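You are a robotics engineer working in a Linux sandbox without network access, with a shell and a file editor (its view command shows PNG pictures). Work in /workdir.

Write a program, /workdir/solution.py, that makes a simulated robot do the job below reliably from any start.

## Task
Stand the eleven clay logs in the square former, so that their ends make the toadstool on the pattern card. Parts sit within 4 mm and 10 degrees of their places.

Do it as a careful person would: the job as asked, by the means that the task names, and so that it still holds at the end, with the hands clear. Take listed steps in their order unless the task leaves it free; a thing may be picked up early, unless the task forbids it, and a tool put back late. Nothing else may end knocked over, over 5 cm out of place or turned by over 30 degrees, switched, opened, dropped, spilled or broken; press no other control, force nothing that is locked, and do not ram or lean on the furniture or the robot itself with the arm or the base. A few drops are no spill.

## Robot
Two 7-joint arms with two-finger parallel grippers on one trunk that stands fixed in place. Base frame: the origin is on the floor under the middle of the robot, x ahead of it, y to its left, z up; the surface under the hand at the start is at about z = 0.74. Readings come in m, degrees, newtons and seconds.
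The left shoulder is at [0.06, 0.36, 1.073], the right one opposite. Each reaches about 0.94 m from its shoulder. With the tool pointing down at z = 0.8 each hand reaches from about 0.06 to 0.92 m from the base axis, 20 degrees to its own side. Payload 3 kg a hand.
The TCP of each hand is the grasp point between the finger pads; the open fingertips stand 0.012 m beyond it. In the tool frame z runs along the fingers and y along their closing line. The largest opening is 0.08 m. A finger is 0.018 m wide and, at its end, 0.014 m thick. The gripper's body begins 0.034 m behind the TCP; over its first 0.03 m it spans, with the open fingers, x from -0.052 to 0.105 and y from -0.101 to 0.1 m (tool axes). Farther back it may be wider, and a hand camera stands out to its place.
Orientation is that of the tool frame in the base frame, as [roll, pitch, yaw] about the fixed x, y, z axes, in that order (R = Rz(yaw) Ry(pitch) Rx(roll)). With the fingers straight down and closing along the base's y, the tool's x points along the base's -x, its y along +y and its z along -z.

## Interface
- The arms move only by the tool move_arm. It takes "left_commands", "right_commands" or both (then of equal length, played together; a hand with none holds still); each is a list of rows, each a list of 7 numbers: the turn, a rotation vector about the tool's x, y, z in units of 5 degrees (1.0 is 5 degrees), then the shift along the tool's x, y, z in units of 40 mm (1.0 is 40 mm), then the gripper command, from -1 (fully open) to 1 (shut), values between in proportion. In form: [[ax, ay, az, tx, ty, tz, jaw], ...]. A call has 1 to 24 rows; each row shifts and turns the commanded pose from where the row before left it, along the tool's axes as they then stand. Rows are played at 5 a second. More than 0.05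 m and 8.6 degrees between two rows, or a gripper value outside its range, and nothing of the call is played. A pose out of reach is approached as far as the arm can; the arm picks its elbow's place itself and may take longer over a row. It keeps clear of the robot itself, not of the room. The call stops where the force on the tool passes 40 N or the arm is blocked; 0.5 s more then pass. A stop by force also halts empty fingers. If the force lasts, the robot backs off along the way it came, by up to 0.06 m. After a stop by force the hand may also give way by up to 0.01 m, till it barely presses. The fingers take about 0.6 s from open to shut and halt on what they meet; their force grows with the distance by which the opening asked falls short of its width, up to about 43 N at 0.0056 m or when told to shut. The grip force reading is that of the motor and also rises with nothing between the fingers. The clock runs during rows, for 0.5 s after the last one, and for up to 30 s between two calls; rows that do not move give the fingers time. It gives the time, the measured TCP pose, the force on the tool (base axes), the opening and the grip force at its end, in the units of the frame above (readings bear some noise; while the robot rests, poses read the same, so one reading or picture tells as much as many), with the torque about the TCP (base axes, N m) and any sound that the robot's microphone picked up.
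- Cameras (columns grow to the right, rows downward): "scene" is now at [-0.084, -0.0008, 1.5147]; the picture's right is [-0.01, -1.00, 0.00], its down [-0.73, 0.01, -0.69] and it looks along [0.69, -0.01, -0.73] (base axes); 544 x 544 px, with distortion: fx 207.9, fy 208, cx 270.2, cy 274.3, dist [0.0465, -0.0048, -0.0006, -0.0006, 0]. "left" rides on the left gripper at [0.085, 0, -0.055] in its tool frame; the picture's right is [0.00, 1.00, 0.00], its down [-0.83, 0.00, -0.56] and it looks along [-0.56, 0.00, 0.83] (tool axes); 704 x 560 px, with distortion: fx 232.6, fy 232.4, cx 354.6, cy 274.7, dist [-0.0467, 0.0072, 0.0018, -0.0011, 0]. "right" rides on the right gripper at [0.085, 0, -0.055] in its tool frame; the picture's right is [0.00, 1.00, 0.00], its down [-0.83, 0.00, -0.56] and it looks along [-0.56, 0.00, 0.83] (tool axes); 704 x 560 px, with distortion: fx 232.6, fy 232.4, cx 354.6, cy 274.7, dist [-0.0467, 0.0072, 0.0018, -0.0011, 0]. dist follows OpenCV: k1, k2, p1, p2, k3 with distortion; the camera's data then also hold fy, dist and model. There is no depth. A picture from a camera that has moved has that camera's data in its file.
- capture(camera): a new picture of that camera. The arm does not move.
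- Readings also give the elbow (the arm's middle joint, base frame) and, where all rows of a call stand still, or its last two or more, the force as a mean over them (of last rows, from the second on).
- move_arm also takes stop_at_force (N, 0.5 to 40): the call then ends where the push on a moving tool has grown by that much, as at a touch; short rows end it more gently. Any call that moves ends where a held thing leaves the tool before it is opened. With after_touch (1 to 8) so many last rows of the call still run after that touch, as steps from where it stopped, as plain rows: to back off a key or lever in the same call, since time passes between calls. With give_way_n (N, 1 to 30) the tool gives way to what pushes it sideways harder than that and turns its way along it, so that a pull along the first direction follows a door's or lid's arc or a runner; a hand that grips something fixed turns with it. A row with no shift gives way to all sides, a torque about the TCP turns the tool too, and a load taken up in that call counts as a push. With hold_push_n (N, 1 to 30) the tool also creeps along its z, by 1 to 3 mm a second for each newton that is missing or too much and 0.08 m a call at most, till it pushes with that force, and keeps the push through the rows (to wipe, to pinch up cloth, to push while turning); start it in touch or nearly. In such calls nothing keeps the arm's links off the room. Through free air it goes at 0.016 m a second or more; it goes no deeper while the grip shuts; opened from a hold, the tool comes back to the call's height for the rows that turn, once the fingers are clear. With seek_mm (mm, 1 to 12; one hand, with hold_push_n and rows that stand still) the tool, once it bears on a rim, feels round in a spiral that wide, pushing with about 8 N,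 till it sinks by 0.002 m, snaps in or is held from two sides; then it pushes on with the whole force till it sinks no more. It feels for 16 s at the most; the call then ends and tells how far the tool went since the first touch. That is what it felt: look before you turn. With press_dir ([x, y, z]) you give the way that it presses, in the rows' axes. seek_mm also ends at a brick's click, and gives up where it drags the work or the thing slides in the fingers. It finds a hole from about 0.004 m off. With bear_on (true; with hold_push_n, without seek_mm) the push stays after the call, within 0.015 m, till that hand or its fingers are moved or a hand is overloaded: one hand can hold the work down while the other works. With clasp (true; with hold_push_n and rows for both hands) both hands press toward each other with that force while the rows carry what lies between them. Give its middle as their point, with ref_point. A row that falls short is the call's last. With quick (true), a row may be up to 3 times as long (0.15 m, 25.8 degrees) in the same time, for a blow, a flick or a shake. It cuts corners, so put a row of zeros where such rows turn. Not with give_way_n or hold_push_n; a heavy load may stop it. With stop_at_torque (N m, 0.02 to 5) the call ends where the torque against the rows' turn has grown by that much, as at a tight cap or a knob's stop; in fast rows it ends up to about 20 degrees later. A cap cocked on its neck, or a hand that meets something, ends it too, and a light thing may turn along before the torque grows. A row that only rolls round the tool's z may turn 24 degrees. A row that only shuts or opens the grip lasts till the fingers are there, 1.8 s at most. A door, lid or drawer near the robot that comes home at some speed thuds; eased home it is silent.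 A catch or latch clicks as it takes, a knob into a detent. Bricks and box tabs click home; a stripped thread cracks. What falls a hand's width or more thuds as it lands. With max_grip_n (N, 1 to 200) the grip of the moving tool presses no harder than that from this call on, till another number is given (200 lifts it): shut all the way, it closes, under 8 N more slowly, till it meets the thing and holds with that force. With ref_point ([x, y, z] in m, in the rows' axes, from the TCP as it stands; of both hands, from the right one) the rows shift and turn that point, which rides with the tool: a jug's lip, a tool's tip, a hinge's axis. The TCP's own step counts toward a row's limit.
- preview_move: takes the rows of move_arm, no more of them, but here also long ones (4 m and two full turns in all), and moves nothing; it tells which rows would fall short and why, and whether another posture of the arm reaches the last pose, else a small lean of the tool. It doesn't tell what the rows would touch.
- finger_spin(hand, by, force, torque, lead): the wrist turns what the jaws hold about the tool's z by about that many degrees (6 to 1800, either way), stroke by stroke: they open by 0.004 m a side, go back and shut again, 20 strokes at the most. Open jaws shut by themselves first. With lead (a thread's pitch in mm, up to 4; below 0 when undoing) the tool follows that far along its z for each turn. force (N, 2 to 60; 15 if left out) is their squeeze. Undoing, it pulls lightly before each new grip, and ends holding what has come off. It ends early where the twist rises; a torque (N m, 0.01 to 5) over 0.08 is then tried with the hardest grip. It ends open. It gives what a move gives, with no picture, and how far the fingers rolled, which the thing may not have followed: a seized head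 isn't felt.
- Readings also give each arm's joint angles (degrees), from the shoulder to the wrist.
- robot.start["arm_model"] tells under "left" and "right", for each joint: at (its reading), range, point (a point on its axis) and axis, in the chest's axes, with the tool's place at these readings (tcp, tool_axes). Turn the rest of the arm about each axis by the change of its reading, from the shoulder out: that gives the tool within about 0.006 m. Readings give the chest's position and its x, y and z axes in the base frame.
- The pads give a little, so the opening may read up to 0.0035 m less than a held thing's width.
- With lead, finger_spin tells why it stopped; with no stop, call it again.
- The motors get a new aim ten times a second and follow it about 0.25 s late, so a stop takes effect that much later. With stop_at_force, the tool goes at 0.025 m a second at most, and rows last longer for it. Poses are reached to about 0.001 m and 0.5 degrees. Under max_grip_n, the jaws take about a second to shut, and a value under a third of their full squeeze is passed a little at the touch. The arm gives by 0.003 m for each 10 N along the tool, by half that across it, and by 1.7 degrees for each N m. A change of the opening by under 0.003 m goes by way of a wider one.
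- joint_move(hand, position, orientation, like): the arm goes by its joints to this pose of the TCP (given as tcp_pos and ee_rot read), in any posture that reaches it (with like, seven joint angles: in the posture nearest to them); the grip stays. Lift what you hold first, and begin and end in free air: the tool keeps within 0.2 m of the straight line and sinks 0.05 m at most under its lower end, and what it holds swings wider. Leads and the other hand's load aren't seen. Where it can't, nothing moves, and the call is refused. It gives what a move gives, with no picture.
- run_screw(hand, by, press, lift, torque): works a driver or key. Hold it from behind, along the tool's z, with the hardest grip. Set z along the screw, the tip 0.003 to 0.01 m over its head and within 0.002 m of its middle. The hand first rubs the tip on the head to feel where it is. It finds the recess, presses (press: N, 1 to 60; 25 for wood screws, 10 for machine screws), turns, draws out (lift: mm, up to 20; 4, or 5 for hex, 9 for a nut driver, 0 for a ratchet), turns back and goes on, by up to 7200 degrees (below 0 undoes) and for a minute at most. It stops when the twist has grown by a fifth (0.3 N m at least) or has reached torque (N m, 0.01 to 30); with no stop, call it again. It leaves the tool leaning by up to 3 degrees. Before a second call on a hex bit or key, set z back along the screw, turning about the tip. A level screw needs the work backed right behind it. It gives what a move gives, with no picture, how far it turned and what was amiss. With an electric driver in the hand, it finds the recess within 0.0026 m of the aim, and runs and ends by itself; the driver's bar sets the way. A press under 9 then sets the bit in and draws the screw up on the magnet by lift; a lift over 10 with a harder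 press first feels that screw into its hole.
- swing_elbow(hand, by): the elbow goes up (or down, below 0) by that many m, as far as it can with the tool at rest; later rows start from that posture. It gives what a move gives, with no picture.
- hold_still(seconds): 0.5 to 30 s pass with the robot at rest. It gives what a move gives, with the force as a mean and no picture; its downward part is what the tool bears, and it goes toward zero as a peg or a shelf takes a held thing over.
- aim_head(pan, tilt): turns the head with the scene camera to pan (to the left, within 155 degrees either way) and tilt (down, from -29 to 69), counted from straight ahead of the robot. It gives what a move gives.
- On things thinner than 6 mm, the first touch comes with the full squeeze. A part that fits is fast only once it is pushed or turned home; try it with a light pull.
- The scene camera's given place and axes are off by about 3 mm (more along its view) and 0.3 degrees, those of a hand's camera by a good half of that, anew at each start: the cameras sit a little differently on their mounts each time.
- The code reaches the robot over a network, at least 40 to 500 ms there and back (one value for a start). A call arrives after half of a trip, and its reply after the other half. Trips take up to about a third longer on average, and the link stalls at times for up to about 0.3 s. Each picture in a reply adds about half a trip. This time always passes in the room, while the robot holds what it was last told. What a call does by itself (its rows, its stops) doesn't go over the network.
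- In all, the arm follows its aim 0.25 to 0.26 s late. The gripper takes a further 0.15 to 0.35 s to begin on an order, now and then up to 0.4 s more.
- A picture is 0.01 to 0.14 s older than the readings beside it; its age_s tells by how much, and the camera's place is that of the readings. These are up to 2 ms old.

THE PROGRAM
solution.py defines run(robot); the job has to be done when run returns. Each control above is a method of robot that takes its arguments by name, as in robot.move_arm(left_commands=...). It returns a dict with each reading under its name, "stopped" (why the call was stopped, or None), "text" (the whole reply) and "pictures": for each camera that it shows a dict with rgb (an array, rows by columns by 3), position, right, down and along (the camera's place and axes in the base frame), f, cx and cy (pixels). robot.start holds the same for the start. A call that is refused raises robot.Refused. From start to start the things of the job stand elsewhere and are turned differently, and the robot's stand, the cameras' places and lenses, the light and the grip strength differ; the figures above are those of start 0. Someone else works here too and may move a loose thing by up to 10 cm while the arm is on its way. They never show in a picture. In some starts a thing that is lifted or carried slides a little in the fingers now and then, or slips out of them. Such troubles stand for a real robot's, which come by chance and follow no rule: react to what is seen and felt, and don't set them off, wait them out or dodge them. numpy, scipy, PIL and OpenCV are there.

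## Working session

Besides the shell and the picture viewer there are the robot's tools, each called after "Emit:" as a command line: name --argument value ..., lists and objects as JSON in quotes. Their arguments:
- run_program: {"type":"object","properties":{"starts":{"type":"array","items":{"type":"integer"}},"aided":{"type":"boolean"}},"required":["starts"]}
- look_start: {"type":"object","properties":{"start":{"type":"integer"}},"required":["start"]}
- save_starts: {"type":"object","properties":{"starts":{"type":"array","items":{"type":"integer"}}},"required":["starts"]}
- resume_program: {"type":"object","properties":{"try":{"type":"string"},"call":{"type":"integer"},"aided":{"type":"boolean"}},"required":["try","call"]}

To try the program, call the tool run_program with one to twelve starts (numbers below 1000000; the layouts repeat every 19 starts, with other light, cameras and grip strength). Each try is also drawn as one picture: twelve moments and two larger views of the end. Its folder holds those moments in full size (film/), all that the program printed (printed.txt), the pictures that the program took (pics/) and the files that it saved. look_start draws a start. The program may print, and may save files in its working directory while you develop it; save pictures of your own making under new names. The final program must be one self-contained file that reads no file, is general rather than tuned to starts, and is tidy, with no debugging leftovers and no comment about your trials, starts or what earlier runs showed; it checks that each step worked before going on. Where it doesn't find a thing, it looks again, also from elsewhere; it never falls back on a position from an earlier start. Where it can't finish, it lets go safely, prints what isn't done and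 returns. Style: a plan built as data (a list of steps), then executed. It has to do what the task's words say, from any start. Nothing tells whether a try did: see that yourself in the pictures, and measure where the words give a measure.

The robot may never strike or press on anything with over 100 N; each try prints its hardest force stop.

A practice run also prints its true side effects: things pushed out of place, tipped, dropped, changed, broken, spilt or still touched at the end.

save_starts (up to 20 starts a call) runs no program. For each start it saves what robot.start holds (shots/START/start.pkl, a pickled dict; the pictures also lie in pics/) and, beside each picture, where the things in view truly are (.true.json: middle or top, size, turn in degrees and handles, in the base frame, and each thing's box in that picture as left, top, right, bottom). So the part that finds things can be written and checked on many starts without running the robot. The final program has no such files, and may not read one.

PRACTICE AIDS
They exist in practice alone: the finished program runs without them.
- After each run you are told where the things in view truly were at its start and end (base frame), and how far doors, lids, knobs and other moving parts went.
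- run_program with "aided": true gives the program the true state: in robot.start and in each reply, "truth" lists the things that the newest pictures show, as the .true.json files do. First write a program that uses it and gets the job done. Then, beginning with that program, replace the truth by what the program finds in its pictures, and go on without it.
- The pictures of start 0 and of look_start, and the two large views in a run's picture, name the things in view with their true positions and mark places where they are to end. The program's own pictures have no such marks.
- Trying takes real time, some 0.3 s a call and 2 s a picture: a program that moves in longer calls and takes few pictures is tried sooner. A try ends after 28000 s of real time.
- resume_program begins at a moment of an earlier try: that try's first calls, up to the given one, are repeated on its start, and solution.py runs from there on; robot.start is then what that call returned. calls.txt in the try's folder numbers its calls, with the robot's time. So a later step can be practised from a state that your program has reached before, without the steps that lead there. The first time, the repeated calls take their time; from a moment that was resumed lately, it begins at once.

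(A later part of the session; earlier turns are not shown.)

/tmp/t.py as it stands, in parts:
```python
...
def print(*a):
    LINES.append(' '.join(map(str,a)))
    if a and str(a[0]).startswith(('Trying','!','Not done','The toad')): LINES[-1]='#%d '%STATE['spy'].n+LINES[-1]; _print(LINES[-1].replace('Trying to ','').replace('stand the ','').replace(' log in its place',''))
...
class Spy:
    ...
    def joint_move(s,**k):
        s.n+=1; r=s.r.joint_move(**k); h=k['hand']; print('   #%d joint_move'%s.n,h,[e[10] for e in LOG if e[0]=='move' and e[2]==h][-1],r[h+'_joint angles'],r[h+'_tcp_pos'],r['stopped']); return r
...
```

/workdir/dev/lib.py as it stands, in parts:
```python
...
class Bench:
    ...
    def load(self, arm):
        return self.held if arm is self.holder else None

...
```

```bash
cd /workdir && ls runs | tail -8; cat dev/t_log.py; cat dev/t_drop.py; cat runs/020_start12/printed.txt; tail -60 runs/020_start12/log.txt
```

```text
018_start15
018_start44
019_start15
019_start44
019_start46
019_start48
020_start12
020_start17

# ------------- development logging
import pickle, time, traceback, sys
LOG=[]; STATE={}; LINES=[]; _print=print
def print(*a):
    LINES.append(' '.join(map(str,a)))
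    if a and str(a[0]).startswith(('Trying','!','Not done','The toad')): LINES[-1]='#%d '%STATE['spy'].n+LINES[-1]; _print(LINES[-1].replace('Trying to ','').replace('stand the ','').replace(' log in its place',''))
def _true(t):
    if 'former' in t['name']: return flat_pose(*t['centre'][:2],TABLE,t['yaw']*DEG)
    s=SHAPES[t['name'][:-9]]; mid=(s.outline.max(0)+s.outline.min(0))/2
    return flat_pose(*t['centre'][:2],t['centre'][2]-0.02,t['yaw']*DEG)@flat_pose(-mid[0],-mid[1],0,0)
def _d(a,b,per=360):
    s,r=difference(a,b); s=s@a[:3,:3]; r=r@a[:3,:3]; r[2]=wrap(r[2],per*DEG)
    return '(%.1f %.1f %.1f|%.1f %.1f %.1f)'%(*(s*1e3),*(r/DEG))
class Spy:
    def __init__(s,robot): s.r=robot; s.start=robot.start; s.Refused=robot.Refused; s.n=0; s.truth={}
    def move_arm(s,**k):
        s.n+=1; r=s.r.move_arm(**k); h='left' if 'left_commands' in k else 'right'
        LOG.append(('move',s.n,h,r[h+'_tcp_pos'],r[h+'_ee_rot'],r[h+'_grip_width'],r[h+'_wrist_force'],r[h+'_torque'],r['stopped'],r['time'],r[h+'_joint angles']))
        snd=[l for l in r['text'].split('\n') if 'sound' in l or 'thud' in l]
        if r['stopped'] or snd: print('   #%d'%s.n,'STOP',str(r['stopped']).replace('the force on the tool changed by as much as was asked; the commanded pose now lies on the row\'s line, as far along as the tool got','touch'),r[h+'_tcp_pos'],r[h+'_wrist_force'],snd)
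        return r
    def capture(s,**k):
        s.n+=1; r=s.r.capture(**k); s.truth={t['name'].replace(' clay log',''):t for t in r.get('truth',[])}; return r
    def joint_move(s,**k):
        s.n+=1; r=s.r.joint_move(**k); h=k['hand']; print('   #%d joint_move'%s.n,h,[e[10] for e in LOG if e[0]=='move' and e[2]==h][-1],r[h+'_joint angles'],r[h+'_tcp_pos'],r['stopped']); return r
    def preview_move(s,**k):
        s.n+=1; r=s.r.preview_move(**k); print('   #%d preview'%s.n,len(list(k.values())[0]),r['text'][:400]); return r
def _wrap(cls,name,after=None,before=None):
    f=getattr(cls,name)
    def g(self,*a,**k):
        if before: before(self,*a,**k)
        r=f(self,*a,**k)
        if after: after(self,r,*a,**k)
        return r
    setattr(cls,name,g)
def _cmp(name,pose,per=360):
    t=STATE['spy'].truth.get(name)
    if not t: return ''
    if t['tilt']>8: return 'centre %s tilt %d vs %.0f'%(np.round((apply(pose,SHAPES[name].middle)-t['centre'])*1e3,1),t['tilt'],lean_of(pose)/DEG)
    return _d(_true(t),pose,per)+(' tilt%d'%t['tilt'] if t['tilt'] else '')
def _look(arm,view):
    job=STATE['job']; spy=STATE['spy']
    LOG.append(('look',spy.n,arm.hand,arm.pose,arm.opening,arm.mount.pose,arm.mount.stated,spy.truth,job.former and job.former.pose,job.held and (job.held.shape.name,job.held.pose),{n:l.pose for n,l in job.logs.items()},sys._getframe(2).f_code.co_name))
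N=lambda:'#%d'%STATE['spy'].n
_wrap(Arm,'look',_look)
_wrap(Job,'__init__',lambda job,r,*a: STATE.update(job=job))
_wrap(Job,'survey',lambda job,r,*a,**k: (LOG.append(('room',job.card.pose,job.furniture)),print(N(),'survey',[np.round(a.mount.pose[:3,3]*1e3,1).tolist() for a in job.arms],round(job.former.score,2),{n:round(float(l.score),2) for n,l in job.logs.items() if l.score<0.7},list(job.lost))))
def _pick0(job,name,shift):
    h=shift.hold; T=job.logs[name].pose@h.tool
    print(N(),'pick',name,h.arm.hand,'firm' if h.firm else 'rough','cost %.1f pitch %.0f roll %.0f'%(h.cost,math.asin(T[2,0])/DEG,math.asin(T[2,1])/DEG),'w %.1f'%(h.width*1e3),'closing',np.round(h.tool[:3,1],2),'put lean %.0f'%(lean_of(shift.put)/DEG),'put pitch %.0f'%(math.asin((shift.put@h.tool)[2,0])/DEG))
_wrap(Job,'pick',before=_pick0,after=lambda job,r,name,shift: print('   width %.1f'%(shift.hold.arm.opening*1e3),_d(inverse(shift.hold.tool),job.held.pose)))
_wrap(Job,'measure',lambda job,r,log,views,closely: (closely or r.score<0.6 or len(views)>1 and job.over_former(r)) and print('  ',N(),'measure',log.shape.name,len(views),'%.2f'%r.score,'err',_cmp(log.shape.name,r.pose),('at '+_d(job.home(log.shape.name),r.pose)) if job.over_former(r) else ''))
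_wrap(Job,'forget',before=lambda job,name: print('  ',N(),'forget',name,sys._getframe(2).f_code.co_name))
def _id0(job,*a): STATE['lost']=set(job.lost); STATE['t']=time.process_time()
_wrap(Job,'identify',lambda job,r,colour,spot,views: print(N(),'identify',colour,np.round(spot,3),len(views),r,'%.0fs'%(time.process_time()-STATE['t']),*['%s %.2f %s'%(n,job.logs[n].score,_cmp(n,job.logs[n].pose)) for n in STATE['lost']-set(job.lost)]),_id0)
_wrap(Job,'press_home',before=lambda job,name: print('! press',name,_d(job.home(name),job.logs[name].pose)))
def _held0(job,view,*a): STATE['h0']=job.held.pose
_wrap(Job,'check_held',lambda job,r,view,*a: print('  ',N(),'held %.2f'%job.held.score,'' if r else 'SWUNG','change',_d(STATE['h0'],job.held.pose),'err',_cmp(job.held.shape.name,view.tool@job.held.pose),'at',_d(job.home(job.held.shape.name),view.tool@job.held.pose)),_held0)
_wrap(Job,'check_former',lambda job,r,views: print('      former %.2f'%job.former.score,_cmp('square cane former',job.former.pose,90)))
def _after_set(job,r):
    T=STATE['spy'].truth
    print('      true:',*['%s %s%s'%(n[:7],_d(job.home(n),_true(T[n])).replace('.0','').replace(' 0 0','').replace('|0 0',''),'T%d'%T[n]['tilt'] if T[n]['tilt'] else '') for n,l in {**job.logs,**job.lost}.items() if job.over_former(l) and n in T])
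_wrap(Job,'set_in',_after_set)
_run=run
def run(robot):
    spy=STATE['spy']=Spy(robot)
    try: _run(spy)
    except Exception: traceback.print_exc(file=sys.stdout)
    finally:
        pickle.dump(LOG,open('log.pkl','wb')); open('log.txt','w').write('\n'.join(LINES)+'\n')

# ------------- deliberate drops (development only)
import random
DROPS={}
_travel=Job.travel
def _drop_travel(job,arm,goal):
    if job.held and sys._getframe(1).f_code.co_name in ('set_in','g') and job.held.shape.name in DROPS:
        name=job.held.shape.name; share,tilt=DROPS.pop(name)
        a=raised(arm.aim,CARRY-arm.aim[2,3]); b=raised(goal,CARRY-goal[2,3])
        p=shifted(a,(b-a)[:3,3]*share); q=nudged(p,np.r_[0,0,0,level(random.uniform(0,7))*tilt*DEG])
        arm.move(a,q); arm.set_opening(arm.opening+0.02); arm.asked_opening=0; arm.move(arm.aim,rest=4); arm.set_opening(0)
        print('! dropped',name,share,tilt)
    return _travel(job,arm,goal)
Job.travel=_drop_travel
_run2=run
def run(robot):
    seed=int(abs(robot.start['right_tcp_pos'][0])*1e4); random.seed(seed)
    for n in random.sample(ORDER[:PLACE_ONLY],min(N_DROPS,PLACE_ONLY)): DROPS[n]=(random.choice(SHARES),random.choice([0,8,15,20]))
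    del ORDER[PLACE_ONLY:]
    _run2(robot)
#26 ! dropped brown 0.2 8
#27 brown: the brown log slipped out of the fingers.
#125 ! dropped large red 0.2 15
#126 large red: the large red log slipped out of the fingers.
#173 large red: it found no way there; nothing moved.
#175 have no log in the fingers: it found no way there; nothing moved.
#177 have no log in the fingers: it found no way there; nothing moved.
#179 have no log in the fingers: it found no way there; nothing moved.
#181 have no log in the fingers: it found no way there; nothing moved.
#183 have no log in the fingers: it found no way there; nothing moved.
#185 have no log in the fingers: it found no way there; nothing moved.
#187 have no log in the fingers: it found no way there; nothing moved.
#189 have no log in the fingers: it found no way there; nothing moved.
#189 Not done: have no log in the fingers; large red; cream; small red; check the finished picture; take the hands clear.
   #68 forget brown let_go
      former 0.49 (-0.2 -0.2 -0.0|-0.0 -0.0 0.3)
#78 identify brown [ 0.485 -0.244] 4 True 4s brown 0.80 centre [ 0.  -0.  -0.5] tilt 90 vs 90
   #79 preview 8 every row is in reach
#79 pick brown right rough cost 0.2 pitch -32 roll 0 w 64.3 closing [-1.  0.  0.] put lean 0 put pitch 58
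   #82 measure brown 1 0.93 err centre [ 0.   0.1 -0.5] tilt 90 vs 90 
   width 63.3 (-0.0 -0.4 0.3|0.0 0.0 0.0)
   #87 held 0.93  change (-0.3 0.2 0.2|0.2 -0.2 -0.3) err (-0.2 -0.6 0.3|0.5 -0.2 -0.4) at (121.0 -201.9 40.3|0.5 0.5 136.3)
   #89 STOP stopped in row 6 (right hand): touch [0.4513, -0.2384, 0.7741] [0.2, 0.1, 0.8] []
   #91 forget brown let_go
#101 identify brown [ 0.46  -0.244] 4 True 3s brown 0.72 (-0.3 -0.3 -0.0|-0.0 0.0 0.0)
#101 pick brown right firm cost 0.0 pitch 0 roll -0 w 11.0 closing [0. 1. 0.] put lean 0 put pitch 0
   #103 measure brown 1 0.85 err (-0.6 -0.1 -0.0|-0.0 0.0 -0.2) 
   width 10.4 (-0.1 0.0 -0.4|0.0 0.0 0.0)
   #107 held 0.87  change (0.1 0.5 -0.4|0.4 0.0 -0.3) err (-0.2 0.3 -0.8|0.4 -0.1 -0.0) at (0.1 0.4 47.2|0.4 -0.1 -0.3)
      former 0.66 (0.1 0.7 -0.0|-0.0 -0.0 0.3)
   #109 held 0.86  change (0.0 0.0 0.1|0.0 0.0 0.0) err (0.1 0.3 -0.8|-0.1 0.0 -0.5) at (0.2 0.4 26.2|-0.1 0.0 0.2)
      former 0.71 (0.3 0.5 -0.0|-0.0 -0.0 0.3)
      former 0.66 (0.1 0.7 -0.0|-0.0 -0.0 0.3)
   #116 measure brown 1 1.07 err (-1.3 -0.1 -0.0|0.0 -0.0 0.0) at (-0.2 -0.2 0.0|-0.0 -0.0 -0.3)
      true: brown (1.1 -0.1 0|-0 0 -0.3)
#116 pick large red right firm cost 0.0 pitch 0 roll 0 w 36.7 closing [1. 0. 0.] put lean 0 put pitch 0
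      former 0.70 (-0.1 -0.0 -0.0|-0.0 -0.0 0.2)
   #119 measure large red 1 0.83 err (0.9 0.4 -0.0|-0.0 -0.0 0.3) 
   width 36.0 (0.0 -0.0 -0.4|0.0 0.0 0.0)
#125 ! dropped large red 0.2 15
#126 Trying to stand the large red log in its place: the large red log slipped out of the fingers.
      former 0.61 (-0.1 0.4 -0.0|-0.0 -0.0 0.0)
   #135 measure brown 4 0.99 err (-0.6 -0.6 -0.5|-0.1 0.0 0.2) at (0.2 -0.5 -0.5|-0.1 0.0 0.2)
   #135 measure large red 4 0.04 err centre [137.5 -34.4  60.6] tilt 90 vs 1 at (-0.6 2.8 47.6|-0.5 -0.1 -0.2)
#135 identify red [ 0.626 -0.081] 4 False 1s
      former 0.65 (-0.4 0.2 -0.0|-0.0 -0.0 0.1)
   #144 measure brown 4 0.99 err (-0.6 -0.5 -0.6|-0.3 0.4 -0.0) at (0.1 -0.1 -0.6|-0.3 0.4 -0.1)
#144 identify red [ 0.514 -0.048] 4 True 5s large red 0.80 centre [ 0.2  0.3 -0.4] tilt 90 vs 90
   #145 preview 6 every row is in reach
#145 pick large red right rough cost 0.3 pitch 1 roll -0 w 40.0 closing [0. 0. 1.] put lean 90 put pitch 1
      former 0.55 (0.4 0.1 -0.0|-0.0 -0.0 -1.0)
   #148 measure large red 1 0.91 err centre [ 0.2  0.6 -0.4] tilt 90 vs 90 
   width 39.3 (0.0 0.4 0.0|0.0 0.0 0.0)
   #153 held 0.89  change (-0.3 -0.0 0.4|-0.2 -0.0 -0.0) err centre [-0.3 -0.  -0.1] tilt 90 vs 90 at (-30.5 -143.0 54.4|43.7 -80.3 29.7)
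   #155 STOP stopped in row 6 (right hand): touch [0.4859, -0.0642, 0.7582] [0.3, 0.1, 0.2] []
   #157 forget large red let_go
      former 0.59 (-0.4 0.0 -0.0|-0.0 -0.0 0.2)
   #165 measure brown 4 0.91 err (-0.6 -0.1 -1.0|-0.2 0.2 0.4) at (-0.2 0.3 -1.0|-0.2 0.2 0.2)
#165 identify red [ 0.485 -0.064] 4 True 4s large red 0.69 centre [ 0.4  0.2 -0.4] tilt 90 vs 90
   #166 preview 10 every row is in reach
#166 pick large red right rough cost 1.2 pitch -32 roll 9 w 28.0 closing [0. 1. 0.] put lean 0 put pitch 58
      former 0.51 (2.5 -1.4 -0.0|-0.0 -0.0 0.2)
   #169 measure large red 1 0.90 err centre [ 0.9  0.7 -0.4] tilt 90 vs 90 
   width 27.8 (0.0 0.0 -0.2|0.0 0.0 0.0)
#173 Trying to stand the large red log in its place: it found no way there; nothing moved.
#175 Trying to have no log in the fingers: it found no way there; nothing moved.
#177 Trying to have no log in the fingers: it found no way there; nothing moved.
#179 Trying to have no log in the fingers: it found no way there; nothing moved.
#181 Trying to have no log in the fingers: it found no way there; nothing moved.
#183 Trying to have no log in the fingers: it found no way there; nothing moved.
#185 Trying to have no log in the fingers: it found no way there; nothing moved.
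#187 Trying to have no log in the fingers: it found no way there; nothing moved.
#189 Trying to have no log in the fingers: it found no way there; nothing moved.
#189 Not done: have no log in the fingers; stand the large red log in its place; stand the cream log in its place; stand the small red log in its place; check the finished picture; take the hands clear.
```

```bash
cd /workdir && python3 -c "
import pickle,numpy as np
L=pickle.load(open('runs/020_start12/log.pkl','rb'))
for e in L:
    if e[0]=='move' and e[1]>=158: print(e[1],e[2],e[3],e[4],e[5],e[10])
" | head -30; cat runs/020_start17/printed.txt; grep -n "pick\|identify\|preview" runs/020_start17/log.txt | cut -c1-190
```

```text
158 right [0.4816, -0.0595, 0.8407] [-179.7, -0.2, 100.1] 0.0797 [30.4, 18.2, 4.8, 133.8, -2.5, 28.3, 117.0]
160 right [0.5188, -0.0672, 0.8337] [-179.9, -29.8, 179.9] 0.0797 [8.3, 35.6, 21.9, 106.1, 1.7, 66.8, 28.4]
162 right [0.4882, -0.0696, 0.841] [179.6, -0.1, -80.2] 0.0797 [-2.6, 22.4, 34.7, 132.7, -24.5, 31.3, -48.5]
164 right [0.4906, -0.0622, 0.8405] [179.8, 0.1, 0.2] 0.0797 [-16.3, 29.3, 48.5, 130.3, -38.9, 36.0, -118.7]
167 right [0.4774, -0.0595, 0.8482] [172.0, 23.6, -159.7] 0.0419 [24.4, 17.7, 14.8, 147.7, 20.0, -10.4, -5.0]
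168 right [0.4726, -0.0585, 0.819] [168.9, 31.4, 143.9] 0.0419 [112.4, 52.3, -55.9, 137.9, 64.3, 8.7, 40.2]
170 right [0.4724, -0.0581, 0.7625] [168.9, 31.4, 144.4] 0.0419 [101.9, 55.2, -43.6, 132.5, 71.9, 1.4, 34.2]
171 right [0.4724, -0.0581, 0.7625] [168.9, 31.4, 144.4] 0.0278 [101.9, 55.2, -43.6, 132.5, 71.9, 1.4, 34.2]
172 right [0.5697, -0.5506, 1.0206] [180.0, 0.1, 179.8] 0.0278 [85.7, -9.7, -104.4, 123.0, -11.4, 55.0, -12.1]
174 right [0.5698, -0.5504, 1.0206] [179.9, 0.1, 179.8] 0.0278 [85.7, -9.7, -104.4, 123.1, -11.4, 55.0, -12.1]
176 right [0.5698, -0.5504, 1.0206] [179.9, 0.1, 179.8] 0.0278 [85.7, -9.7, -104.4, 123.1, -11.4, 55.0, -12.1]
178 right [0.5696, -0.5499, 1.0197] [179.9, 0.1, -179.7] 0.0278 [85.6, -9.8, -104.3, 123.2, -11.5, 54.9, -12.4]
180 right [0.5696, -0.5498, 1.0197] [179.9, 0.1, -179.7] 0.0278 [85.6, -9.8, -104.3, 123.2, -11.5, 54.9, -12.4]
182 right [0.5706, -0.5495, 1.0197] [179.9, 0.1, 179.8] 0.0278 [86.1, -10.1, -104.6, 123.0, -11.9, 55.0, -11.6]
184 right [0.5706, -0.5495, 1.0197] [179.9, 0.0, 179.8] 0.0278 [86.1, -10.1, -104.6, 123.0, -11.9, 55.0, -11.6]
186 right [0.5698, -0.5499, 1.0199] [179.9, 0.0, 179.8] 0.0278 [85.7, -9.9, -104.3, 123.1, -11.6, 55.0, -11.9]
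188 right [0.5699, -0.5499, 1.0199] [179.9, 0.0, 179.8] 0.0278 [85.7, -9.9, -104.3, 123.1, -11.6, 55.0, -11.9]
#27 ! dropped brown 0 8
#28 brown: the brown log slipped out of the fingers.
#113 ! dropped large red 0 0
#114 large red: the large red log slipped out of the fingers.
#179 ! dropped cream 0.2 8
#180 cream: the cream log slipped out of the fingers.
#226 cream: the cream log has moved in the fingers.
#260 ! dropped small red 0.2 8
#261 small red: the small red log slipped out of the fingers.
#497 The toadstool stands in the former.
2:#18 pick brown left firm cost 0.0 pitch 0 roll 0 w 11.0 closing [0. 1. 0.] put lean 0 put pitch 0
10:#36 identify brown [0.57  0.004] 4 False 1s
12:#45 identify brown [0.502 0.096] 4 True 3s brown 0.87 centre [ 0.5 -0.4 -0.5] tilt 90 vs 90
13:   #46 preview 5 every row is in reach
14:#46 pick brown left rough cost 0.2 pitch -0 roll -0 w 64.3 closing [ 1. -0. -0.] put lean 90 put pitch -0
22:#64 identify brown [0.46  0.117] 4 True 3s brown 0.82 centre [-0.4  0.3 -0.5] tilt 90 vs 90
23:   #65 preview 5 every row is in reach
24:#65 pick brown left rough cost 0.2 pitch -32 roll 0 w 64.3 closing [-1.  0.  0.] put lean 0 put pitch 58
32:#84 identify brown [0.485 0.117] 4 True 2s brown 0.88 (-0.5 -0.4 0.0|0.0 0.0 -0.2)
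33:#84 pick brown right firm cost 0.0 pitch -0 roll -0 w 11.0 closing [-0. -1.  0.] put lean 0 put pitch 0
46:#104 pick large red left firm cost 0.9 pitch -7 roll 0 w 36.7 closing [1. 0. 0.] put lean 0 put pitch -7
54:#122 identify red [0.569 0.004] 4 False 1s
57:#131 identify red [ 0.594 -0.172] 4 False 0s
61:#143 identify red [0.686 0.196] 4 False 8s
64:#152 identify red [0.774 0.076] 4 True 5s large red 0.86 (-0.2 0.1 0.0|-0.0 0.0 0.5)
65:#152 pick large red left firm cost 0.9 pitch -7 roll -0 w 36.7 closing [1. 0. 0.] put lean 0 put pitch -7
76:#169 pick cream right firm cost 0.0 pitch 0 roll 0 w 19.7 closing [-0.95  0.32  0.  ] put lean 0 put pitch 0
86:#188 identify cream [0.569 0.004] 4 False 1s
90:#197 identify cream [0.486 0.008] 4 True 4s cream 0.82 centre [-0.  -0.5  0.2] tilt 90 vs 90
91:   #198 preview 7 every row is in reach
92:#198 pick cream right rough cost 6.5 pitch -32 roll -3 w 18.2 closing [0.26 0.97 0.  ] put lean 0 put pitch 58
102:#219 identify cream [ 0.46  -0.063] 4 True 3s cream 0.78 (0.3 0.5 -0.0|0.0 -0.0 0.0)
103:#219 pick cream right firm cost 0.0 pitch 0 roll 0 w 19.7 closing [ 0.95 -0.32  0.  ] put lean 0 put pitch 0
113:#234 pick cream left firm cost 0.0 pitch -0 roll -0 w 19.7 closing [-0.95  0.32  0.  ] put lean 0 put pitch 0
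125:#252 pick small red left firm cost 0.0 pitch -0 roll 0 w 22.5 closing [0. 1. 0.] put lean 0 put pitch 0
135:#269 identify red [0.569 0.004] 4 False 6s
143:#278 identify red [0.67  0.172] 4 True 3s small red 0.89 centre [-0.3 -0.3 -0.8] tilt 90 vs 90
146:#287 identify blue [0.744 0.16 ] 4 True 4s small blue 0.88 (0.2 -0.2 0.0|-0.0 0.0 0.8)
151:#296 identify brown [0.569 0.004] 4 True 1s brown 1.07 (0.1 0.2 0.5|0.0 0.1 0.1)
152:   #297 preview 5 every row is in reach
153:#297 pick small red left rough cost 0.6 pitch 5 roll 0 w 40.0 closing [0. 0. 1.] put lean 90 put pitch 5
163:#317 identify red [0.485 0.117] 4 True 3s small red 0.86 centre [ 0.2 -0.1 -0.8] tilt 90 vs 90
164:   #318 preview 7 every row is in reach
165:#318 pick small red left rough cost 0.9 pitch 35 roll 0 w 40.0 closing [0. 0. 1.] put lean 90 put pitch -32
175:#339 identify red [0.485 0.117] 4 True 4s small red 0.84 centre [-0.2  0.1  0.2] tilt 90 vs 90
176:   #340 preview 5 every row is in reach
177:#340 pick small red left rough cost 0.5 pitch -0 roll 0 w 40.0 closing [0. 0. 1.] put lean 90 put pitch -0
188:#359 identify red [0.485 0.117] 4 True 5s small red 0.80 centre [ 0.  -0.2  0.2] tilt 90 vs 90
189:   #360 preview 5 every row is in reach
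190:#360 pick small red left rough cost 0.6 pitch -0 roll 0 w 40.0 closing [0. 0. 1.] put lean 90 put pitch -0
201:#379 identify red [0.485 0.117] 4 True 4s small red 0.79 centre [ 0.4 -0.1  0.2] tilt 90 vs 90
202:   #380 preview 5 every row is in reach
203:#380 pick small red left rough cost 1.0 pitch -0 roll 0 w 40.0 closing [0. 0. 1.] put lean 90 put pitch -0
214:#400 identify red [0.485 0.117] 4 True 4s small red 0.83 centre [-0.1 -0.5  0.2] tilt 90 vs 90
215:   #401 preview 5 every row is in reach
216:#401 pick small red left rough cost 1.0 pitch -0 roll 0 w 40.0 closing [0. 0. 1.] put lean 90 put pitch -0
227:#420 identify red [0.485 0.117] 4 True 3s small red 0.86 centre [-0.3 -0.2  0.2] tilt 90 vs 90
228:   #421 preview 5 every row is in reach
229:#421 pick small red left rough cost 0.5 pitch -0 roll 0 w 40.0 closing [0. 0. 1.] put lean 90 put pitch -0
240:#440 identify red [0.485 0.117] 4 True 3s small red 0.83 centre [0.3 0.4 0.2] tilt 90 vs 90
241:   #442 preview 4 every row is in reach
242:#442 pick small red right rough cost 0.5 pitch 0 roll -0 w 40.0 closing [-0. -0. -1.] put lean 90 put pitch 0
253:#461 identify red [ 0.46  -0.063] 4 True 3s small red 0.82 centre [-0.1 -0.1  0.2] tilt 90 vs 90
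254:   #462 preview 7 every row is in reach
255:#462 pick small red right rough cost 10.6 pitch -32 roll 0 w 16.4 closing [-1.  0.  0.] put lean 0 put pitch 58
266:#481 identify red [ 0.46  -0.063] 4 True 2s small red 0.81 (-0.3 0.1 -0.0|-0.0 -0.0 -0.4)
267:#481 pick small red right firm cost 0.0 pitch 0 roll 0 w 22.5 closing [-0. -1.  0.] put lean 0 put pitch 0
```

```bash
cd /workdir && cat src/30_view.py src/35_fit.py src/40_find.py
```

```text
# ---------------------------------------------------------------- pictures and model fitting

OPPONENT = np.float32([[0.33, 0.33, 0.33], [0.8, -0.8, 0.0], [0.4, 0.4, -0.8]])
SLOPE_FILTER = np.float32([[-0.027, -0.216, -0.484, 0, 0.484, 0.216, 0.027]])


def sample(image, pixels):
    """The image's values at a two-dimensional array of pixels."""
    return cv2.remap(image, np.float32(pixels), None, cv2.INTER_LINEAR, borderMode=cv2.BORDER_REPLICATE)


def camera_pose(picture):
    left, _, right = np.linalg.svd(np.array([picture["right"], picture["down"], picture["along"]], float).T)
    return pose_of(left @ right, picture["position"])


class Mount:
    """Where a hand's camera is said to sit on the tool, and where it is found to sit."""

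    def __init__(self, stated):
        self.stated, self.pose = stated, stated.copy()


class View:
    def __init__(self, picture, tool, mount, opening):
        self.tool, self.mount = tool, mount
        self.fingers = hand_shape(opening)
        self.rgb = np.ascontiguousarray(picture["rgb"], np.uint8)
        self.focal = np.array([picture["f"], picture.get("fy", picture["f"])])
        self.centre = np.array([picture["cx"], picture["cy"]])
        self.dist = np.array(picture.get("dist", np.zeros(5)), float)
        self.size = np.array(self.rgb.shape[1::-1])
        self.maps = {}

    @property
    def camera(self):
        return self.tool @ self.mount.pose

    @property
    def eye(self):
        return self.camera[:3, 3]

    def project(self, points):
        """Pixels of points; those behind or far beside the camera land far outside the picture."""
        local = apply(inverse(self.camera), points)
        depth = np.maximum(local[..., 2], 1e-4)
        x, y = local[..., 0] / depth, local[..., 1] / depth
        k1, k2, p1, p2, k3 = self.dist
        r2 = np.minimum(x * x + y * y, 5.0)
        radial = 1 + r2 * (k1 + r2 * (k2 + r2 * k3))
        cx, cy = x.clip(-2.3, 2.3), y.clip(-2.3, 2.3)
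        bent = np.stack([x * radial + 2 * p1 * cx * cy + p2 * (r2 + 2 * cx * cx),
                         y * radial + 2 * p2 * cx * cy + p1 * (r2 + 2 * cy * cy)], -1)
        return (bent * self.focal + self.centre).clip(-5000, 5000)

    def rays(self, pixels):
        matrix = np.array([[self.focal[0], 0, self.centre[0]], [0, self.focal[1], self.centre[1]], [0, 0, 1]])
        flat = cv2.undistortPointsIter(np.float64(pixels).reshape(-1, 1, 2), matrix, self.dist, None, None, (1, 20, 0))
        return np.c_[flat[:, 0], np.ones(len(flat))] @ self.camera[:3, :3].T

    def on_level(self, pixels, z):
        rays = self.rays(pixels)
        return self.eye + rays * ((z - self.eye[2]) / np.minimum(rays[:, 2], -1e-3))[:, None]

    def inside(self, pixels, border=4):
        columns, rows = pixels[..., 0], pixels[..., 1]
        return (np.minimum(columns, rows) > border) & (columns < self.size[0] - 1 - border) & (rows < self.size[1] - 1 - border)

    @cached_property
    def clear(self):
        """1 where the hand does not hide the room."""
        grid = np.stack(np.meshgrid(*(np.arange(1.5, length, 4) for length in self.size)), -1)
        hidden = self.fingers.hides(self.tool, self.eye, self.eye + 0.3 * unit(self.rays(grid)), 1.5 * MM)
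        return cv2.resize(np.uint8(~hidden).reshape(grid.shape[:2]), self.rgb.shape[1::-1])

    def colour_map(self, colour):
        """How well each pixel matches the colour, from 0 to 255. Grey counts where it has edges."""
        if colour not in self.maps:
            levels = np.log(cv2.GaussianBlur(np.float32(self.rgb), (0, 0), 0.8) + 3)
            width, height = self.size
            palm = np.median(levels[height * 7 // 8::2, width // 6:-width // 6:2].reshape(-1, 3), axis=0)
            red, green, blue = cv2.split(levels - palm)
            redness, blueness, spread = TINTS[colour]
            red, blue = red - green, blue - green
            strength = ((red * redness + blue * blueness) / (redness ** 2 + blueness ** 2)).clip(SHEEN, 1)
            stray = ((red - strength * redness) ** 2 + (blue - strength * blueness) ** 2) / spread ** 2
            match = np.exp(-stray.clip(max=4) ** 2)
            if colour == "red":
                match = np.maximum(match, ndimage.binary_fill_holes(match > 0.3))
            if colour == "grey":
                slope = np.hypot(*np.gradient(green))
                match = cv2.GaussianBlur(match * (slope / 0.03).clip(0, 1), (0, 0), 1.5)
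            self.maps[colour] = np.uint8(match * 255)
        return self.maps[colour]

    def shows(self, colour, pixels):
        return sample(self.colour_map(colour), pixels) / np.float32(255)

    def sees(self, pixels):
        return self.inside(pixels) & (sample(self.clear, pixels) > 0)


@dataclass(eq=False)
class Thing:
    """A solid at a pose: in the base frame, or in the tool frame of the hand that holds it."""
    shape: Solid
    pose: np.ndarray
    held: bool = False
    score: float = 0.0

    def seen_from(self, view):
        return view.tool @ self.pose if self.held else self.pose

    def moved(self, pose):
        return Thing(self.shape, pose, self.held)


@dataclass
class Marks:
    """Points on a thing's edges as one view should show them."""
    points: np.ndarray
    pixels: np.ndarray
    normals: np.ndarray
    rim: np.ndarray
    bright: np.ndarray

    def only(self, keep):
        return Marks(*(values[keep] for values in vars(self).values()))


def may_overlap(view, one, other):
    sights = [apply(item.seen_from(view), item.shape.middle) - view.eye for item in (one, other)]
    spans = [math.asin(min(item.shape.radius / np.linalg.norm(sight), 1)) for item, sight in zip((one, other), sights)]
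    return unit(sights[0]) @ unit(sights[1]) > math.cos(sum(spans))


def visible_marks(view, thing, others):
    shape, pose, eye = thing.shape, thing.seen_from(view), view.eye
    sight = unit(apply(inverse(pose), eye) - shape.points)
    one, other = (sight * shape.face).sum(1), (sight * shape.other_face).sum(1)
    points = apply(pose, shape.points)
    pixels = view.project(points)
    keep = np.flatnonzero((np.maximum(one, other) > 0.02) & view.inside(pixels))
    blockers = [(shape, pose, -0.15 * MM)] * (len(shape.pieces) > 1) + [(view.fingers, view.tool, 0.6 * MM)]
    blockers += [(item.shape, item.seen_from(view), 0.2 * MM) for item in others
                 if item.shape is not shape and may_overlap(view, item, thing)]
    for solid, where, margin in blockers:
        if len(keep):
            keep = keep[~solid.hides(where, eye, points[keep], margin)]
    points, pixels, one, other = points[keep], pixels[keep], one[keep], other[keep]
    along = view.project(points + shape.tangents[keep] @ pose[:3, :3].T * 0.1 * MM) - pixels
    normals = unit(along)[:, ::-1] * (1, -1)
    faces = np.array([shape.face[keep], shape.other_face[keep]])
    seen, beyond = np.where((one > 0.02)[:, None], faces, faces[::-1])
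    outward = beyond - seen * (seen * beyond).sum(1)[:, None]
    outward = view.project(points + outward @ pose[:3, :3].T * 0.1 * MM) - pixels
    normals *= np.where((normals * outward).sum(1) < 0, -1, 1)[:, None]
    marks = Marks(shape.points[keep], pixels, normals, np.minimum(one, other) < 0.02, shape.bright[keep])
    return marks.only(np.linalg.norm(along, axis=1) > 0.02)


def measure_edges(view, marks, reach):
    """For each mark, the offset in pixels to the clearest edge across it, and that edge's contrast."""
    offsets = np.arange(-reach - 2, reach + 2.01, 0.5)
    lines = marks.pixels[:, None] + marks.normals[:, None] * offsets[None, :, None]
    along = (marks.normals[:, ::-1] * (1, -1))[:, None]
    profile = sum(np.float32(sample(view.rgb, lines + along * step)) for step in (-1, 0, 1)) / 3
    slope = cv2.filter2D(cv2.transform(profile, OPPONENT), -1, SLOPE_FILTER)
    slope[..., 0] *= np.where(marks.bright[:, None] & (slope[..., 0] > 0), 0.1, 1)
    contrast = np.sqrt(np.einsum("ijk,ijk->ij", slope, slope))
    peaks = (contrast >= np.roll(contrast, 1, 1)) & (contrast >= np.roll(contrast, -1, 1)) & (np.abs(offsets) <= reach)
    best = (contrast * peaks * np.exp(-0.5 * (offsets / reach) ** 2)).argmax(1).clip(1, len(offsets) - 2)
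    rows = np.arange(len(best))
    low, top, high = (contrast[rows, best + k] for k in (-1, 0, 1))
    fine = (0.5 * (high - low) / np.maximum(2 * top - low - high, 1e-6)).clip(-0.5, 0.5)
    return offsets[best] + 0.5 * fine, top * peaks[rows, best]


# How far a thing may be from where it is thought to be: shifts, then turns, in its outer axes.
RESTING = np.array([1.0, 1.0, 1e-6, 1e-6, 1e-6, 1.0])
LOOSE = np.array([10 * MM] * 3 + [20 * DEG] * 3)
SEATED = np.array([1 * MM, 1 * MM, 1e-6, 1e-6, 1e-6, 2 * DEG])
WEDGED = np.array([1 * MM, 1 * MM, 1 * MM, 1 * DEG, 1 * DEG, 2 * DEG])
IN_FINGERS = np.array([0.5 * MM, 1 * MM, 2 * MM, 1 * DEG, 0.3 * DEG, 2 * DEG])
SWUNG = np.array([1 * MM, 1 * MM, 2 * MM, 2 * DEG, 6 * DEG, 2 * DEG])
MOUNT_DOUBT = np.array([2 * MM] * 3 + [0.2 * DEG] * 3)


def stiffness(doubt, lever):
    """What holds a pose where it is, when the doubt is about a point at this lever from its origin."""
    at_point = np.eye(6)
    at_point[:3, 3:] = np.cross(np.eye(3), lever).T
    return at_point.T * doubt ** -2.0 @ at_point


def fit(things, views, others=(), reaches=(5, 3, 1.5), doubt=RESTING, calibrate=False):
    """Move the things till their edges lie on those in the pictures, and score each by how many do.

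    A held thing turns about the pads. With calibrate, the cameras' mounts are adjusted too.
    """
    mounts = list({id(view.mount): view.mount for view in views}.values()) if calibrate else []
    blocks = list(things) + mounts
    anchors = [thing.pose for thing in things] + [mount.stated for mount in mounts]
    springs = block_diag(*(stiffness(doubt, thing.held * (UP * PAD_END - thing.pose[:3, 3])) for thing in things),
                         *[np.diag(MOUNT_DOUBT ** -2.0)] * len(mounts))
    blockers = list(things) + list(others)
    for reach in reaches:
        found = []
        for view, thing in itertools.product(views, things):
            marks = visible_marks(view, thing, blockers)
            if len(marks.points) > 3:
                offsets, contrast = measure_edges(view, marks, reach)
                weights = (contrast / 8).clip(0, 1) ** 2 * np.where(marks.rim, 1, thing.shape.crease_weight)
                found.append((view, thing, marks, marks.pixels + marks.normals * offsets[:, None], weights))
        for scale in (0.5 * reach, 0.3 * reach, 0.25 * reach):
            normal = springs.copy()
            pull = springs @ np.concatenate([np.concatenate(difference(block.pose, anchor))
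                                             for block, anchor in zip(blocks, anchors)])
            for view, thing, marks, targets, weights in found:
                points = apply(thing.seen_from(view), marks.points)
                pixels = view.project(points[:, None] + np.vstack([np.zeros(3), np.eye(3) * 1e-5]))
                misses = ((targets - pixels[:, 0]) * marks.normals).sum(1)
                slopes = ((pixels[:, 1:] - pixels[:, :1]) * marks.normals[:, None]).sum(2) / 1e-5
                in_tool, slopes_in_tool = apply(inverse(view.tool), points), slopes @ view.tool[:3, :3]
                terms = [(thing, in_tool, slopes_in_tool) if thing.held else (thing, points, slopes)]
                terms += [(view.mount, in_tool, -slopes_in_tool)] * calibrate
                columns = np.concatenate([6 * blocks.index(block) + np.arange(6) for block, _, _ in terms])
                jacobian = np.hstack([np.c_[slope, np.cross(at - block.pose[:3, 3], slope)] for block, at, slope in terms])
                weighted = jacobian.T * weights / (1 + (misses / scale) ** 2) ** 2
                normal[np.ix_(columns, columns)] += weighted @ jacobian
                pull[columns] += weighted @ misses
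            for block, step in zip(blocks, np.linalg.solve(normal, pull).reshape(-1, 6)):
                block.pose = nudged(block.pose, step)
    for thing in things:
        hits = total = 0.0
        for view, _, marks, targets, weights in (entry for entry in found if entry[1] is thing):
            misses = ((targets - view.project(apply(thing.seen_from(view), marks.points))) * marks.normals).sum(1)
            worth = np.where(marks.rim, 1, thing.shape.crease_weight)
            hits += (np.exp(-0.5 * (misses / (0.4 * reaches[-1])) ** 2) * (weights / worth * 8).clip(0, 1) * worth).sum()
            total += worth.sum()
        thing.score = hits / (total + 5)


# ---------------------------------------------------------------- searching the table

LAYER = 4 * MM
WORKSPACE = np.array([(0.25, -0.6), (1.1, 0.55)])


def probes(colour, points, weight=1.0):
    """Points where a colour should show, or with a weight below 0 should not."""
    return [(colour, point, weight / len(points)) for point in points]


def log_probes(shape):
    shadow = shape.outline[ConvexHull(shape.outline).vertices]
    outside = stacked(band(shadow, -7 * MM, -3 * MM, 4.5 * MM), LAYER, LOG_HEIGHT - LAYER)
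    return probes(shape.colour, shape.core) + probes(shape.colour, outside, -0.7)


def patch_probes(colour, height):
    """A patch of colour of a log's size, whatever way the log lies."""
    ring = np.array([level(angle) for angle in angles(360, 30)])
    return probes(colour, ring * 8 * MM + UP * height) + probes(colour, ring * 45 * MM + UP * height, -1.0)


def former_probes():
    inside = np.vstack([stacked(band(square(OUTER), 0, 6 * MM, 6 * MM), RIM),
                        stacked(band(square(FLANGE), 0, 7 * MM, 7 * MM), LEDGE)])
    return probes("grey", inside) + probes("grey", stacked(band(square(FLANGE), -18 * MM, -8 * MM, 10 * MM), 0), -0.7)


def block_probes():
    top = square(1) * BLOCK_HALF
    return (probes("wood", stacked(band(top, 2 * MM, 12 * MM, 10 * MM), BLOCK_HEIGHT))
            + probes("wood", stacked(band(top, -18 * MM, -8 * MM, 10 * MM), BLOCK_HEIGHT), -1.0))


def card_probes():
    lower = [CELLS[name] for name in ("dark green", "light green", "small blue", "cream", "large blue")]
    return [probe for colour, corners in lower
            for probe in probes(colour, on_print(band(np.array(corners) * MM, 0.5 * MM, 3 * MM, 3.2 * MM)), 0.2)]


class Evidence:
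    """How strongly the views agree on each colour, on level grids over a patch of the table."""

    def __init__(self, views, corners, step):
        self.views, self.step = views, step
        self.grid = np.stack(np.meshgrid(*(np.arange(a, b, step) for a, b in zip(*corners)), indexing="ij"), -1)
        self.layers = {}

    def add_layers(self, marks):
        wanted = {(colour, round(point[2] / LAYER)) for colour, point, _ in marks} - set(self.layers)
        for layer in {layer for _, layer in wanted}:
            points = np.dstack([self.grid, np.full(self.grid.shape[:2], TABLE + layer * LAYER)])
            sights = [(view, pixels, np.float32(view.sees(pixels)))
                      for view in self.views for pixels in [np.float32(view.project(points))]]
            for colour in (colour for colour, other in wanted if other == layer):
                agreed = sum(view.shows(colour, pixels) * seen for view, pixels, seen in sights)
                self.layers[colour, layer] = (agreed + 0.03) / (sum(seen for _, _, seen in sights) + 0.1)

    def match(self, marks, yaw):
        total = np.zeros(self.grid.shape[:2], np.float32)
        points = np.array([point for _, point, _ in marks]) @ turn(UP * yaw).T / (self.step, self.step, LAYER)
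        rows, columns = total.shape
        for (colour, _, weight), (i, j, layer) in zip(marks, np.round(points).astype(int).tolist()):
            if abs(i) < rows and abs(j) < columns:
                part = self.layers[colour, layer][max(i, 0):rows + min(i, 0), max(j, 0):columns + min(j, 0)]
                total[max(-i, 0):rows - max(i, 0), max(-j, 0):columns - max(j, 0)] += weight * part
        return total

    def search(self, marks, yaws, count=1, allowed=None):
        """The places that match best, each as its score and a pose for each yaw, the best one first."""
        self.add_layers(marks)
        scores = np.array([self.match(marks, yaw) for yaw in yaws])
        if allowed:
            scores[:, ~allowed(self.grid)] = -1
        places, near = [], math.ceil(10 * MM / self.step)
        for _ in range(count):
            i, j = np.unravel_index(scores.max(0).argmax(), scores.shape[1:])
            rows, columns = slice(max(i - near, 0), i + near + 1), slice(max(j - near, 0), j + near + 1)
            patch = scores[:, rows, columns].reshape(len(yaws), -1)
            spots = self.grid[rows, columns].reshape(-1, 2)[patch.argmax(1)]
            places.append((patch.max(), [flat_pose(*spots[k], TABLE, yaws[k]) for k in np.argsort(-patch.max(1))]))
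            scores[:, max(i - 2 * near, 0):i + 2 * near, max(j - 2 * near, 0):j + 2 * near] = -1
        return places


def share_seen(view, thing, others):
    return len(visible_marks(view, thing, others).points) / len(thing.shape.points)


def colour_at(view, colour, points, others):
    """How well the view shows the colour at the points, and which of them it sees at all."""
    pixels = view.project(points)[None]
    seen = view.sees(pixels)[0]
    for item in others:
        seen &= ~item.shape.hides(item.seen_from(view), view.eye, points, 0)
    return view.shows(colour, pixels)[0], seen


def colour_share(thing, points, views, others):
    """Of these points of a log, how many of the visible ones show the log's colour."""
    matches = [[0.0]]
    for view in views:
        near = [item for item in others if item.shape is not thing.shape and may_overlap(view, item, thing)]
        shown, seen = colour_at(view, thing.shape.colour, apply(thing.seen_from(view), points), near)
        matches.append(shown[seen])
    return float(np.concatenate(matches).mean())


def best_fit(shape, poses, views, others, doubt=RESTING):
    """Fit a log from each of the poses, in the views that show the place best, and keep the best fit."""
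    trials = [Thing(shape, pose) for pose in poses]
    views = sorted(views, key=lambda view: -share_seen(view, trials[0], others)
                   / np.linalg.norm(view.eye - poses[0][:3, 3]))[:4]
    for count, reaches in ((1 if doubt is RESTING else 3, (7, 4, 2)), (4, (4, 2.5, 1.5))):
        for trial in trials:
            fit([trial], views[:count], others, reaches, doubt)
        kinds = []
        for trial in sorted(trials, key=lambda trial: -trial.score):
            if all(apart(trial.pose, kind.pose, 3 * MM, 10 * DEG) for kind in kinds):
                kinds.append(trial)
        trials = kinds[:4]
    for trial in trials:
        trial.score *= min(colour_share(trial, shape.core, views, others) / 0.6, 1)
    return max(trials, key=lambda trial: trial.score)


def best_packed(shape, poses, views, others):
    """Fit a log that stands among others. Their edges run close to its own, so the colour of its top counts too."""
    trials = [Thing(shape, pose) for pose in poses]
    for trial in trials:
        fit([trial], views, others, (4, 2.5), SEATED if len(views) == 1 else WEDGED)
        top = colour_share(trial, shape.top, views, others)
        trial.score = trial.score * min(top / 0.4, 1) + 0.15 * top
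    return max(trials, key=lambda trial: trial.score)


def find_standing(names, views, others, allowed):
    """The best reading of the views as these logs standing on the table, no two in one place."""
    evidence, found = Evidence(views, WORKSPACE, 3.5 * MM), {}
    for colour in {CELLS[name][0] for name in names}:
        group = [SHAPES[name] for name in names if CELLS[name][0] == colour]
        options = [[best_fit(shape, poses, views, others)
                    for score, poses in evidence.search(log_probes(shape), angles(360, 24), len(group) + 1, allowed)
                    if score > 0.35] + [None] for shape in group]
        readings = [[log for log in reading if log] for reading in itertools.product(*options)]
        best = max((reading for reading in readings
                    if all(apart(a.pose, b.pose, 12 * MM, math.inf) for a, b in itertools.combinations(reading, 2))),
                   key=lambda reading: sum(log.score - 0.3 for log in reading))
        found.update({log.shape.name: log for log in best})
    return found


class Hull:
    """The space around a spot that no view denies a colour, on a grid."""
    STEP, SIZE = 3 * MM, 31

    def __init__(self, colour, spot, views, others):
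        self.origin = np.r_[spot[:2] - self.STEP * (self.SIZE // 2), TABLE - self.STEP]
        points = self.origin + self.STEP * box(*[range(self.SIZE)] * 3)
        near = [item for item in others if np.linalg.norm(item.pose[:2, 3] - spot[:2]) < 0.12]
        shown, seen = np.swapaxes([colour_at(view, colour, points, near) for view in views], 0, 1)
        agreed = np.where(seen, shown, 1).min(0) * np.minimum(0.4 + 0.25 * seen.sum(0), 1)
        free = np.all([points[:, 2] > TABLE] + [item.shape.gaps(item.pose, points) > -MM for item in near], axis=0)
        self.values = ndimage.gaussian_filter(np.float32(agreed * free).reshape([self.SIZE] * 3), 0.6)
        blurred = ndimage.gaussian_filter(self.values, 2.5, mode="constant")
        self.heart, self.strength = np.array(np.unravel_index(blurred.argmax(), blurred.shape)), blurred.max()

    def poses(self, shape, rotations, count):
        """The poses, among these turns, in which the log lies best within the hull."""
        margin = 20
        values, strides = np.pad(self.values, margin).ravel(), (self.SIZE + 2 * margin) ** np.array([2, 1, 0])
        middles = self.heart + box(*[range(-4, 5)] * 3).astype(int)
        body, starts, found = shape.core[::2] - UP * LOG_HEIGHT / 2, (middles + margin) @ strides, []
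        for rotation in rotations:
            scores = values[starts[:, None] + np.round(body @ rotation.T / self.STEP).astype(int) @ strides].mean(1)
            middle = self.origin + self.STEP * middles[scores.argmax()]
            found.append((scores.max(), pose_of(rotation, middle - rotation @ UP * LOG_HEIGHT / 2)))
        return [pose for _, pose in sorted(found, key=lambda pair: -pair[0])[:count]]


def fit_anyhow(shape, hull, views, others):
    """Fit a log that may stand, lie or lean. Of fits that are about as good, the simpler one is taken."""
    def flat(rests, count):
        rotations = [turn(UP * yaw) @ shape.rests[index][0][:3, :3] for index in rests for yaw in angles(360, 15)]
        poses = [raised(pose, TABLE - apply(pose, shape.corners)[:, 2].min()) for pose in hull.poses(shape, rotations, count)]
        return best_fit(shape, poses, views, others)

    fits = [(0.0, flat([0], 16))] + [(0.02, flat([index], 8)) for index in {end for _, end, _ in shape.rests[1:]}]
    if max(log.score for _, log in fits) < 0.7:
        poses = hull.poses(shape, Rotation.random(2500, 0).as_matrix(), 40)
        fits.append((0.06, best_fit(shape, poses, views, others, LOOSE)))
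    return max((replace(log, score=log.score - handicap) for handicap, log in fits), key=lambda log: log.score)
```

```bash
cd /workdir && sed -n 168,178p runs/020_start12/calls.txt | cut -c1-200; cp solution.py /tmp/sol_keep.py; cat > solution.py <<'E'
def run(robot):
    s=robot.start
    print(s['right_joint angles'], s['right_elbow'], s['right_tcp_pos'])
    def jm(pos,ori,like):
        try:
            r=robot.joint_move(hand='right',position=pos,orientation=ori,like=like)
            print('jm ok',like,r['right_joint angles'],r['right_tcp_pos'],r['right_grip_width'])
            return True
        except robot.Refused as e:
            print('refused',like,e)
    p=list(s['right_tcp_pos']); o=list(s['right_ee_rot'])
    jm(p,o,[0,10,0,120,0,50,0]) or jm(p,o,[-20,0,0,120,0,55,-20]) or jm(p,o,[30,-5,-50,123,-5,55,-15])
    r=robot.swing_elbow(hand='right',by=0.1)
    print('swing',r['right_joint angles'],r['right_elbow'],r['right_tcp_pos'],r['text'][:300])
    jm(p,o,[0,10,0,120,0,50,0])
E
```

```text
168 504.7 s move_arm
169 505.0 s capture
170 509.0 s move_arm
171 510.8 s move_arm
172 515.6 s move_arm
173 517.9 s move_arm
174 520.1 s move_arm
175 522.3 s move_arm
176 524.5 s move_arm
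177 526.8 s move_arm
178 528.9 s move_arm
```

Emit:
resume_program --try "020_start12" --call 172 --aided true

```text
start 12: the program ran to its end; ended at 519 s after 3 calls; force stops 0; side effects: none; picture: runs/021_start12/film.png
truly, at the start (base frame, m): square cane former middle [0.626, -0.081, 0.756], turned 13.0 degrees; dark green clay log middle [0.647, -0.354, 0.76], turned 108.0 degrees; light green clay log middle [0.664, 0.029, 0.76], turned 21.0 degrees; small blue clay log middle [0.483, 0.051, 0.76], turned -127.0 degrees; cream clay log middle [0.745, -0.044, 0.76], turned -153.0 degrees; large blue clay log middle [0.729, -0.193, 0.76], turned -104.0 degrees; brown clay log middle [0.715, 0.034, 0.76], turned -69.0 degrees; small red clay log middle [0.558, -0.18, 0.76], turned 76.0 degrees; large red clay log middle [0.477, -0.104, 0.76], turned -68.0 degrees; medium red clay log middle [0.628, -0.274, 0.76], turned -98.0 degrees; yellow clay log middle [0.592, 0.024, 0.76], turned -167.0 degrees; curved blue clay log middle [0.51, -0.181, 0.76], turned 35.0 degrees; picket fence middle [0.652, 0.257, 0.755], turned -84.0 degrees; blue garden seat middle [0.599, 0.26, 0.755], turned -102.0 degrees; picket fence middle [0.699, 0.257, 0.755], turned -95.0 degrees; baking pin middle [0.622, -0.485, 0.818], turned -90.0 degrees
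truly, at the end (base frame, m): square cane former middle [0.626, -0.081, 0.756], turned 13.0 degrees; dark green clay log middle [0.647, -0.354, 0.76], turned 108.0 degrees; light green clay log middle [0.644, 0.056, 0.746], turned 42.0 degrees; small blue clay log middle [0.483, 0.051, 0.76], turned -127.0 degrees; cream clay log middle [0.745, -0.044, 0.76], turned -153.0 degrees; large blue clay log middle [0.729, -0.193, 0.76], turned -104.0 degrees; brown clay log middle [0.627, -0.078, 0.77], turned -77.0 degrees; small red clay log middle [0.558, -0.18, 0.76], turned 76.0 degrees; large red clay log middle [0.428, -0.034, 0.752], turned -141.0 degrees; medium red clay log middle [0.628, -0.274, 0.76], turned -98.0 degrees; yellow clay log middle [0.592, 0.024, 0.76], turned -167.0 degrees; curved blue clay log middle [0.51, -0.181, 0.76], turned 35.0 degrees; baking pin middle [0.622, -0.485, 0.818], turned -90.0 degrees; baking pin middle [0.672, -0.485, 0.818], turned -90.0 degrees; garden base middle [0.582, 0.512, 0.753], turned -90.0 degrees; baking pin middle [0.722, -0.485, 0.818], turned -90.0 degrees
[86.4, -11.7, -105.0, 123.0, -13.2, 54.8, -11.1] [0.1322, -0.452, 1.3782] [0.5704, -0.551, 1.0146]
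jm ok [0, 10, 0, 120, 0, 50, 0] [-8.5, 3.3, -12.3, 123.3, 1.6, 53.6, -21.5] [0.5706, -0.551, 1.0144] 0.0001
swing [-8.5, 3.3, -12.3, 123.3, 1.6, 53.6, -21.5] [0.157, -0.3894, 1.3854] [0.5706, -0.5511, 1.0146] time: 517.9
left_tcp_pos: [0.5661, 0.5502, 1.02]
left_ee_rot: [179.9, 0.0, -179.8]
left_wrist_force: [0.0, 0.4, -0.1]
left_torque: [0.02, -0.02, -0.04]
left_grip_width: 0.0462
left_gripper_force: 0.0
left_joint angles: [0.1, 2.1, -20.8, 124.0, 0.8, 53.9, -20.9]
left_elbow: [0.1504, 0.3891, 1.3849]
r
jm ok [0, 10, 0, 120, 0, 50, 0] [-8.5, 3.3, -12.3, 123.3, 1.6, 53.6, -21.5] [0.5706, -0.5511, 1.0146] 0.0001
```

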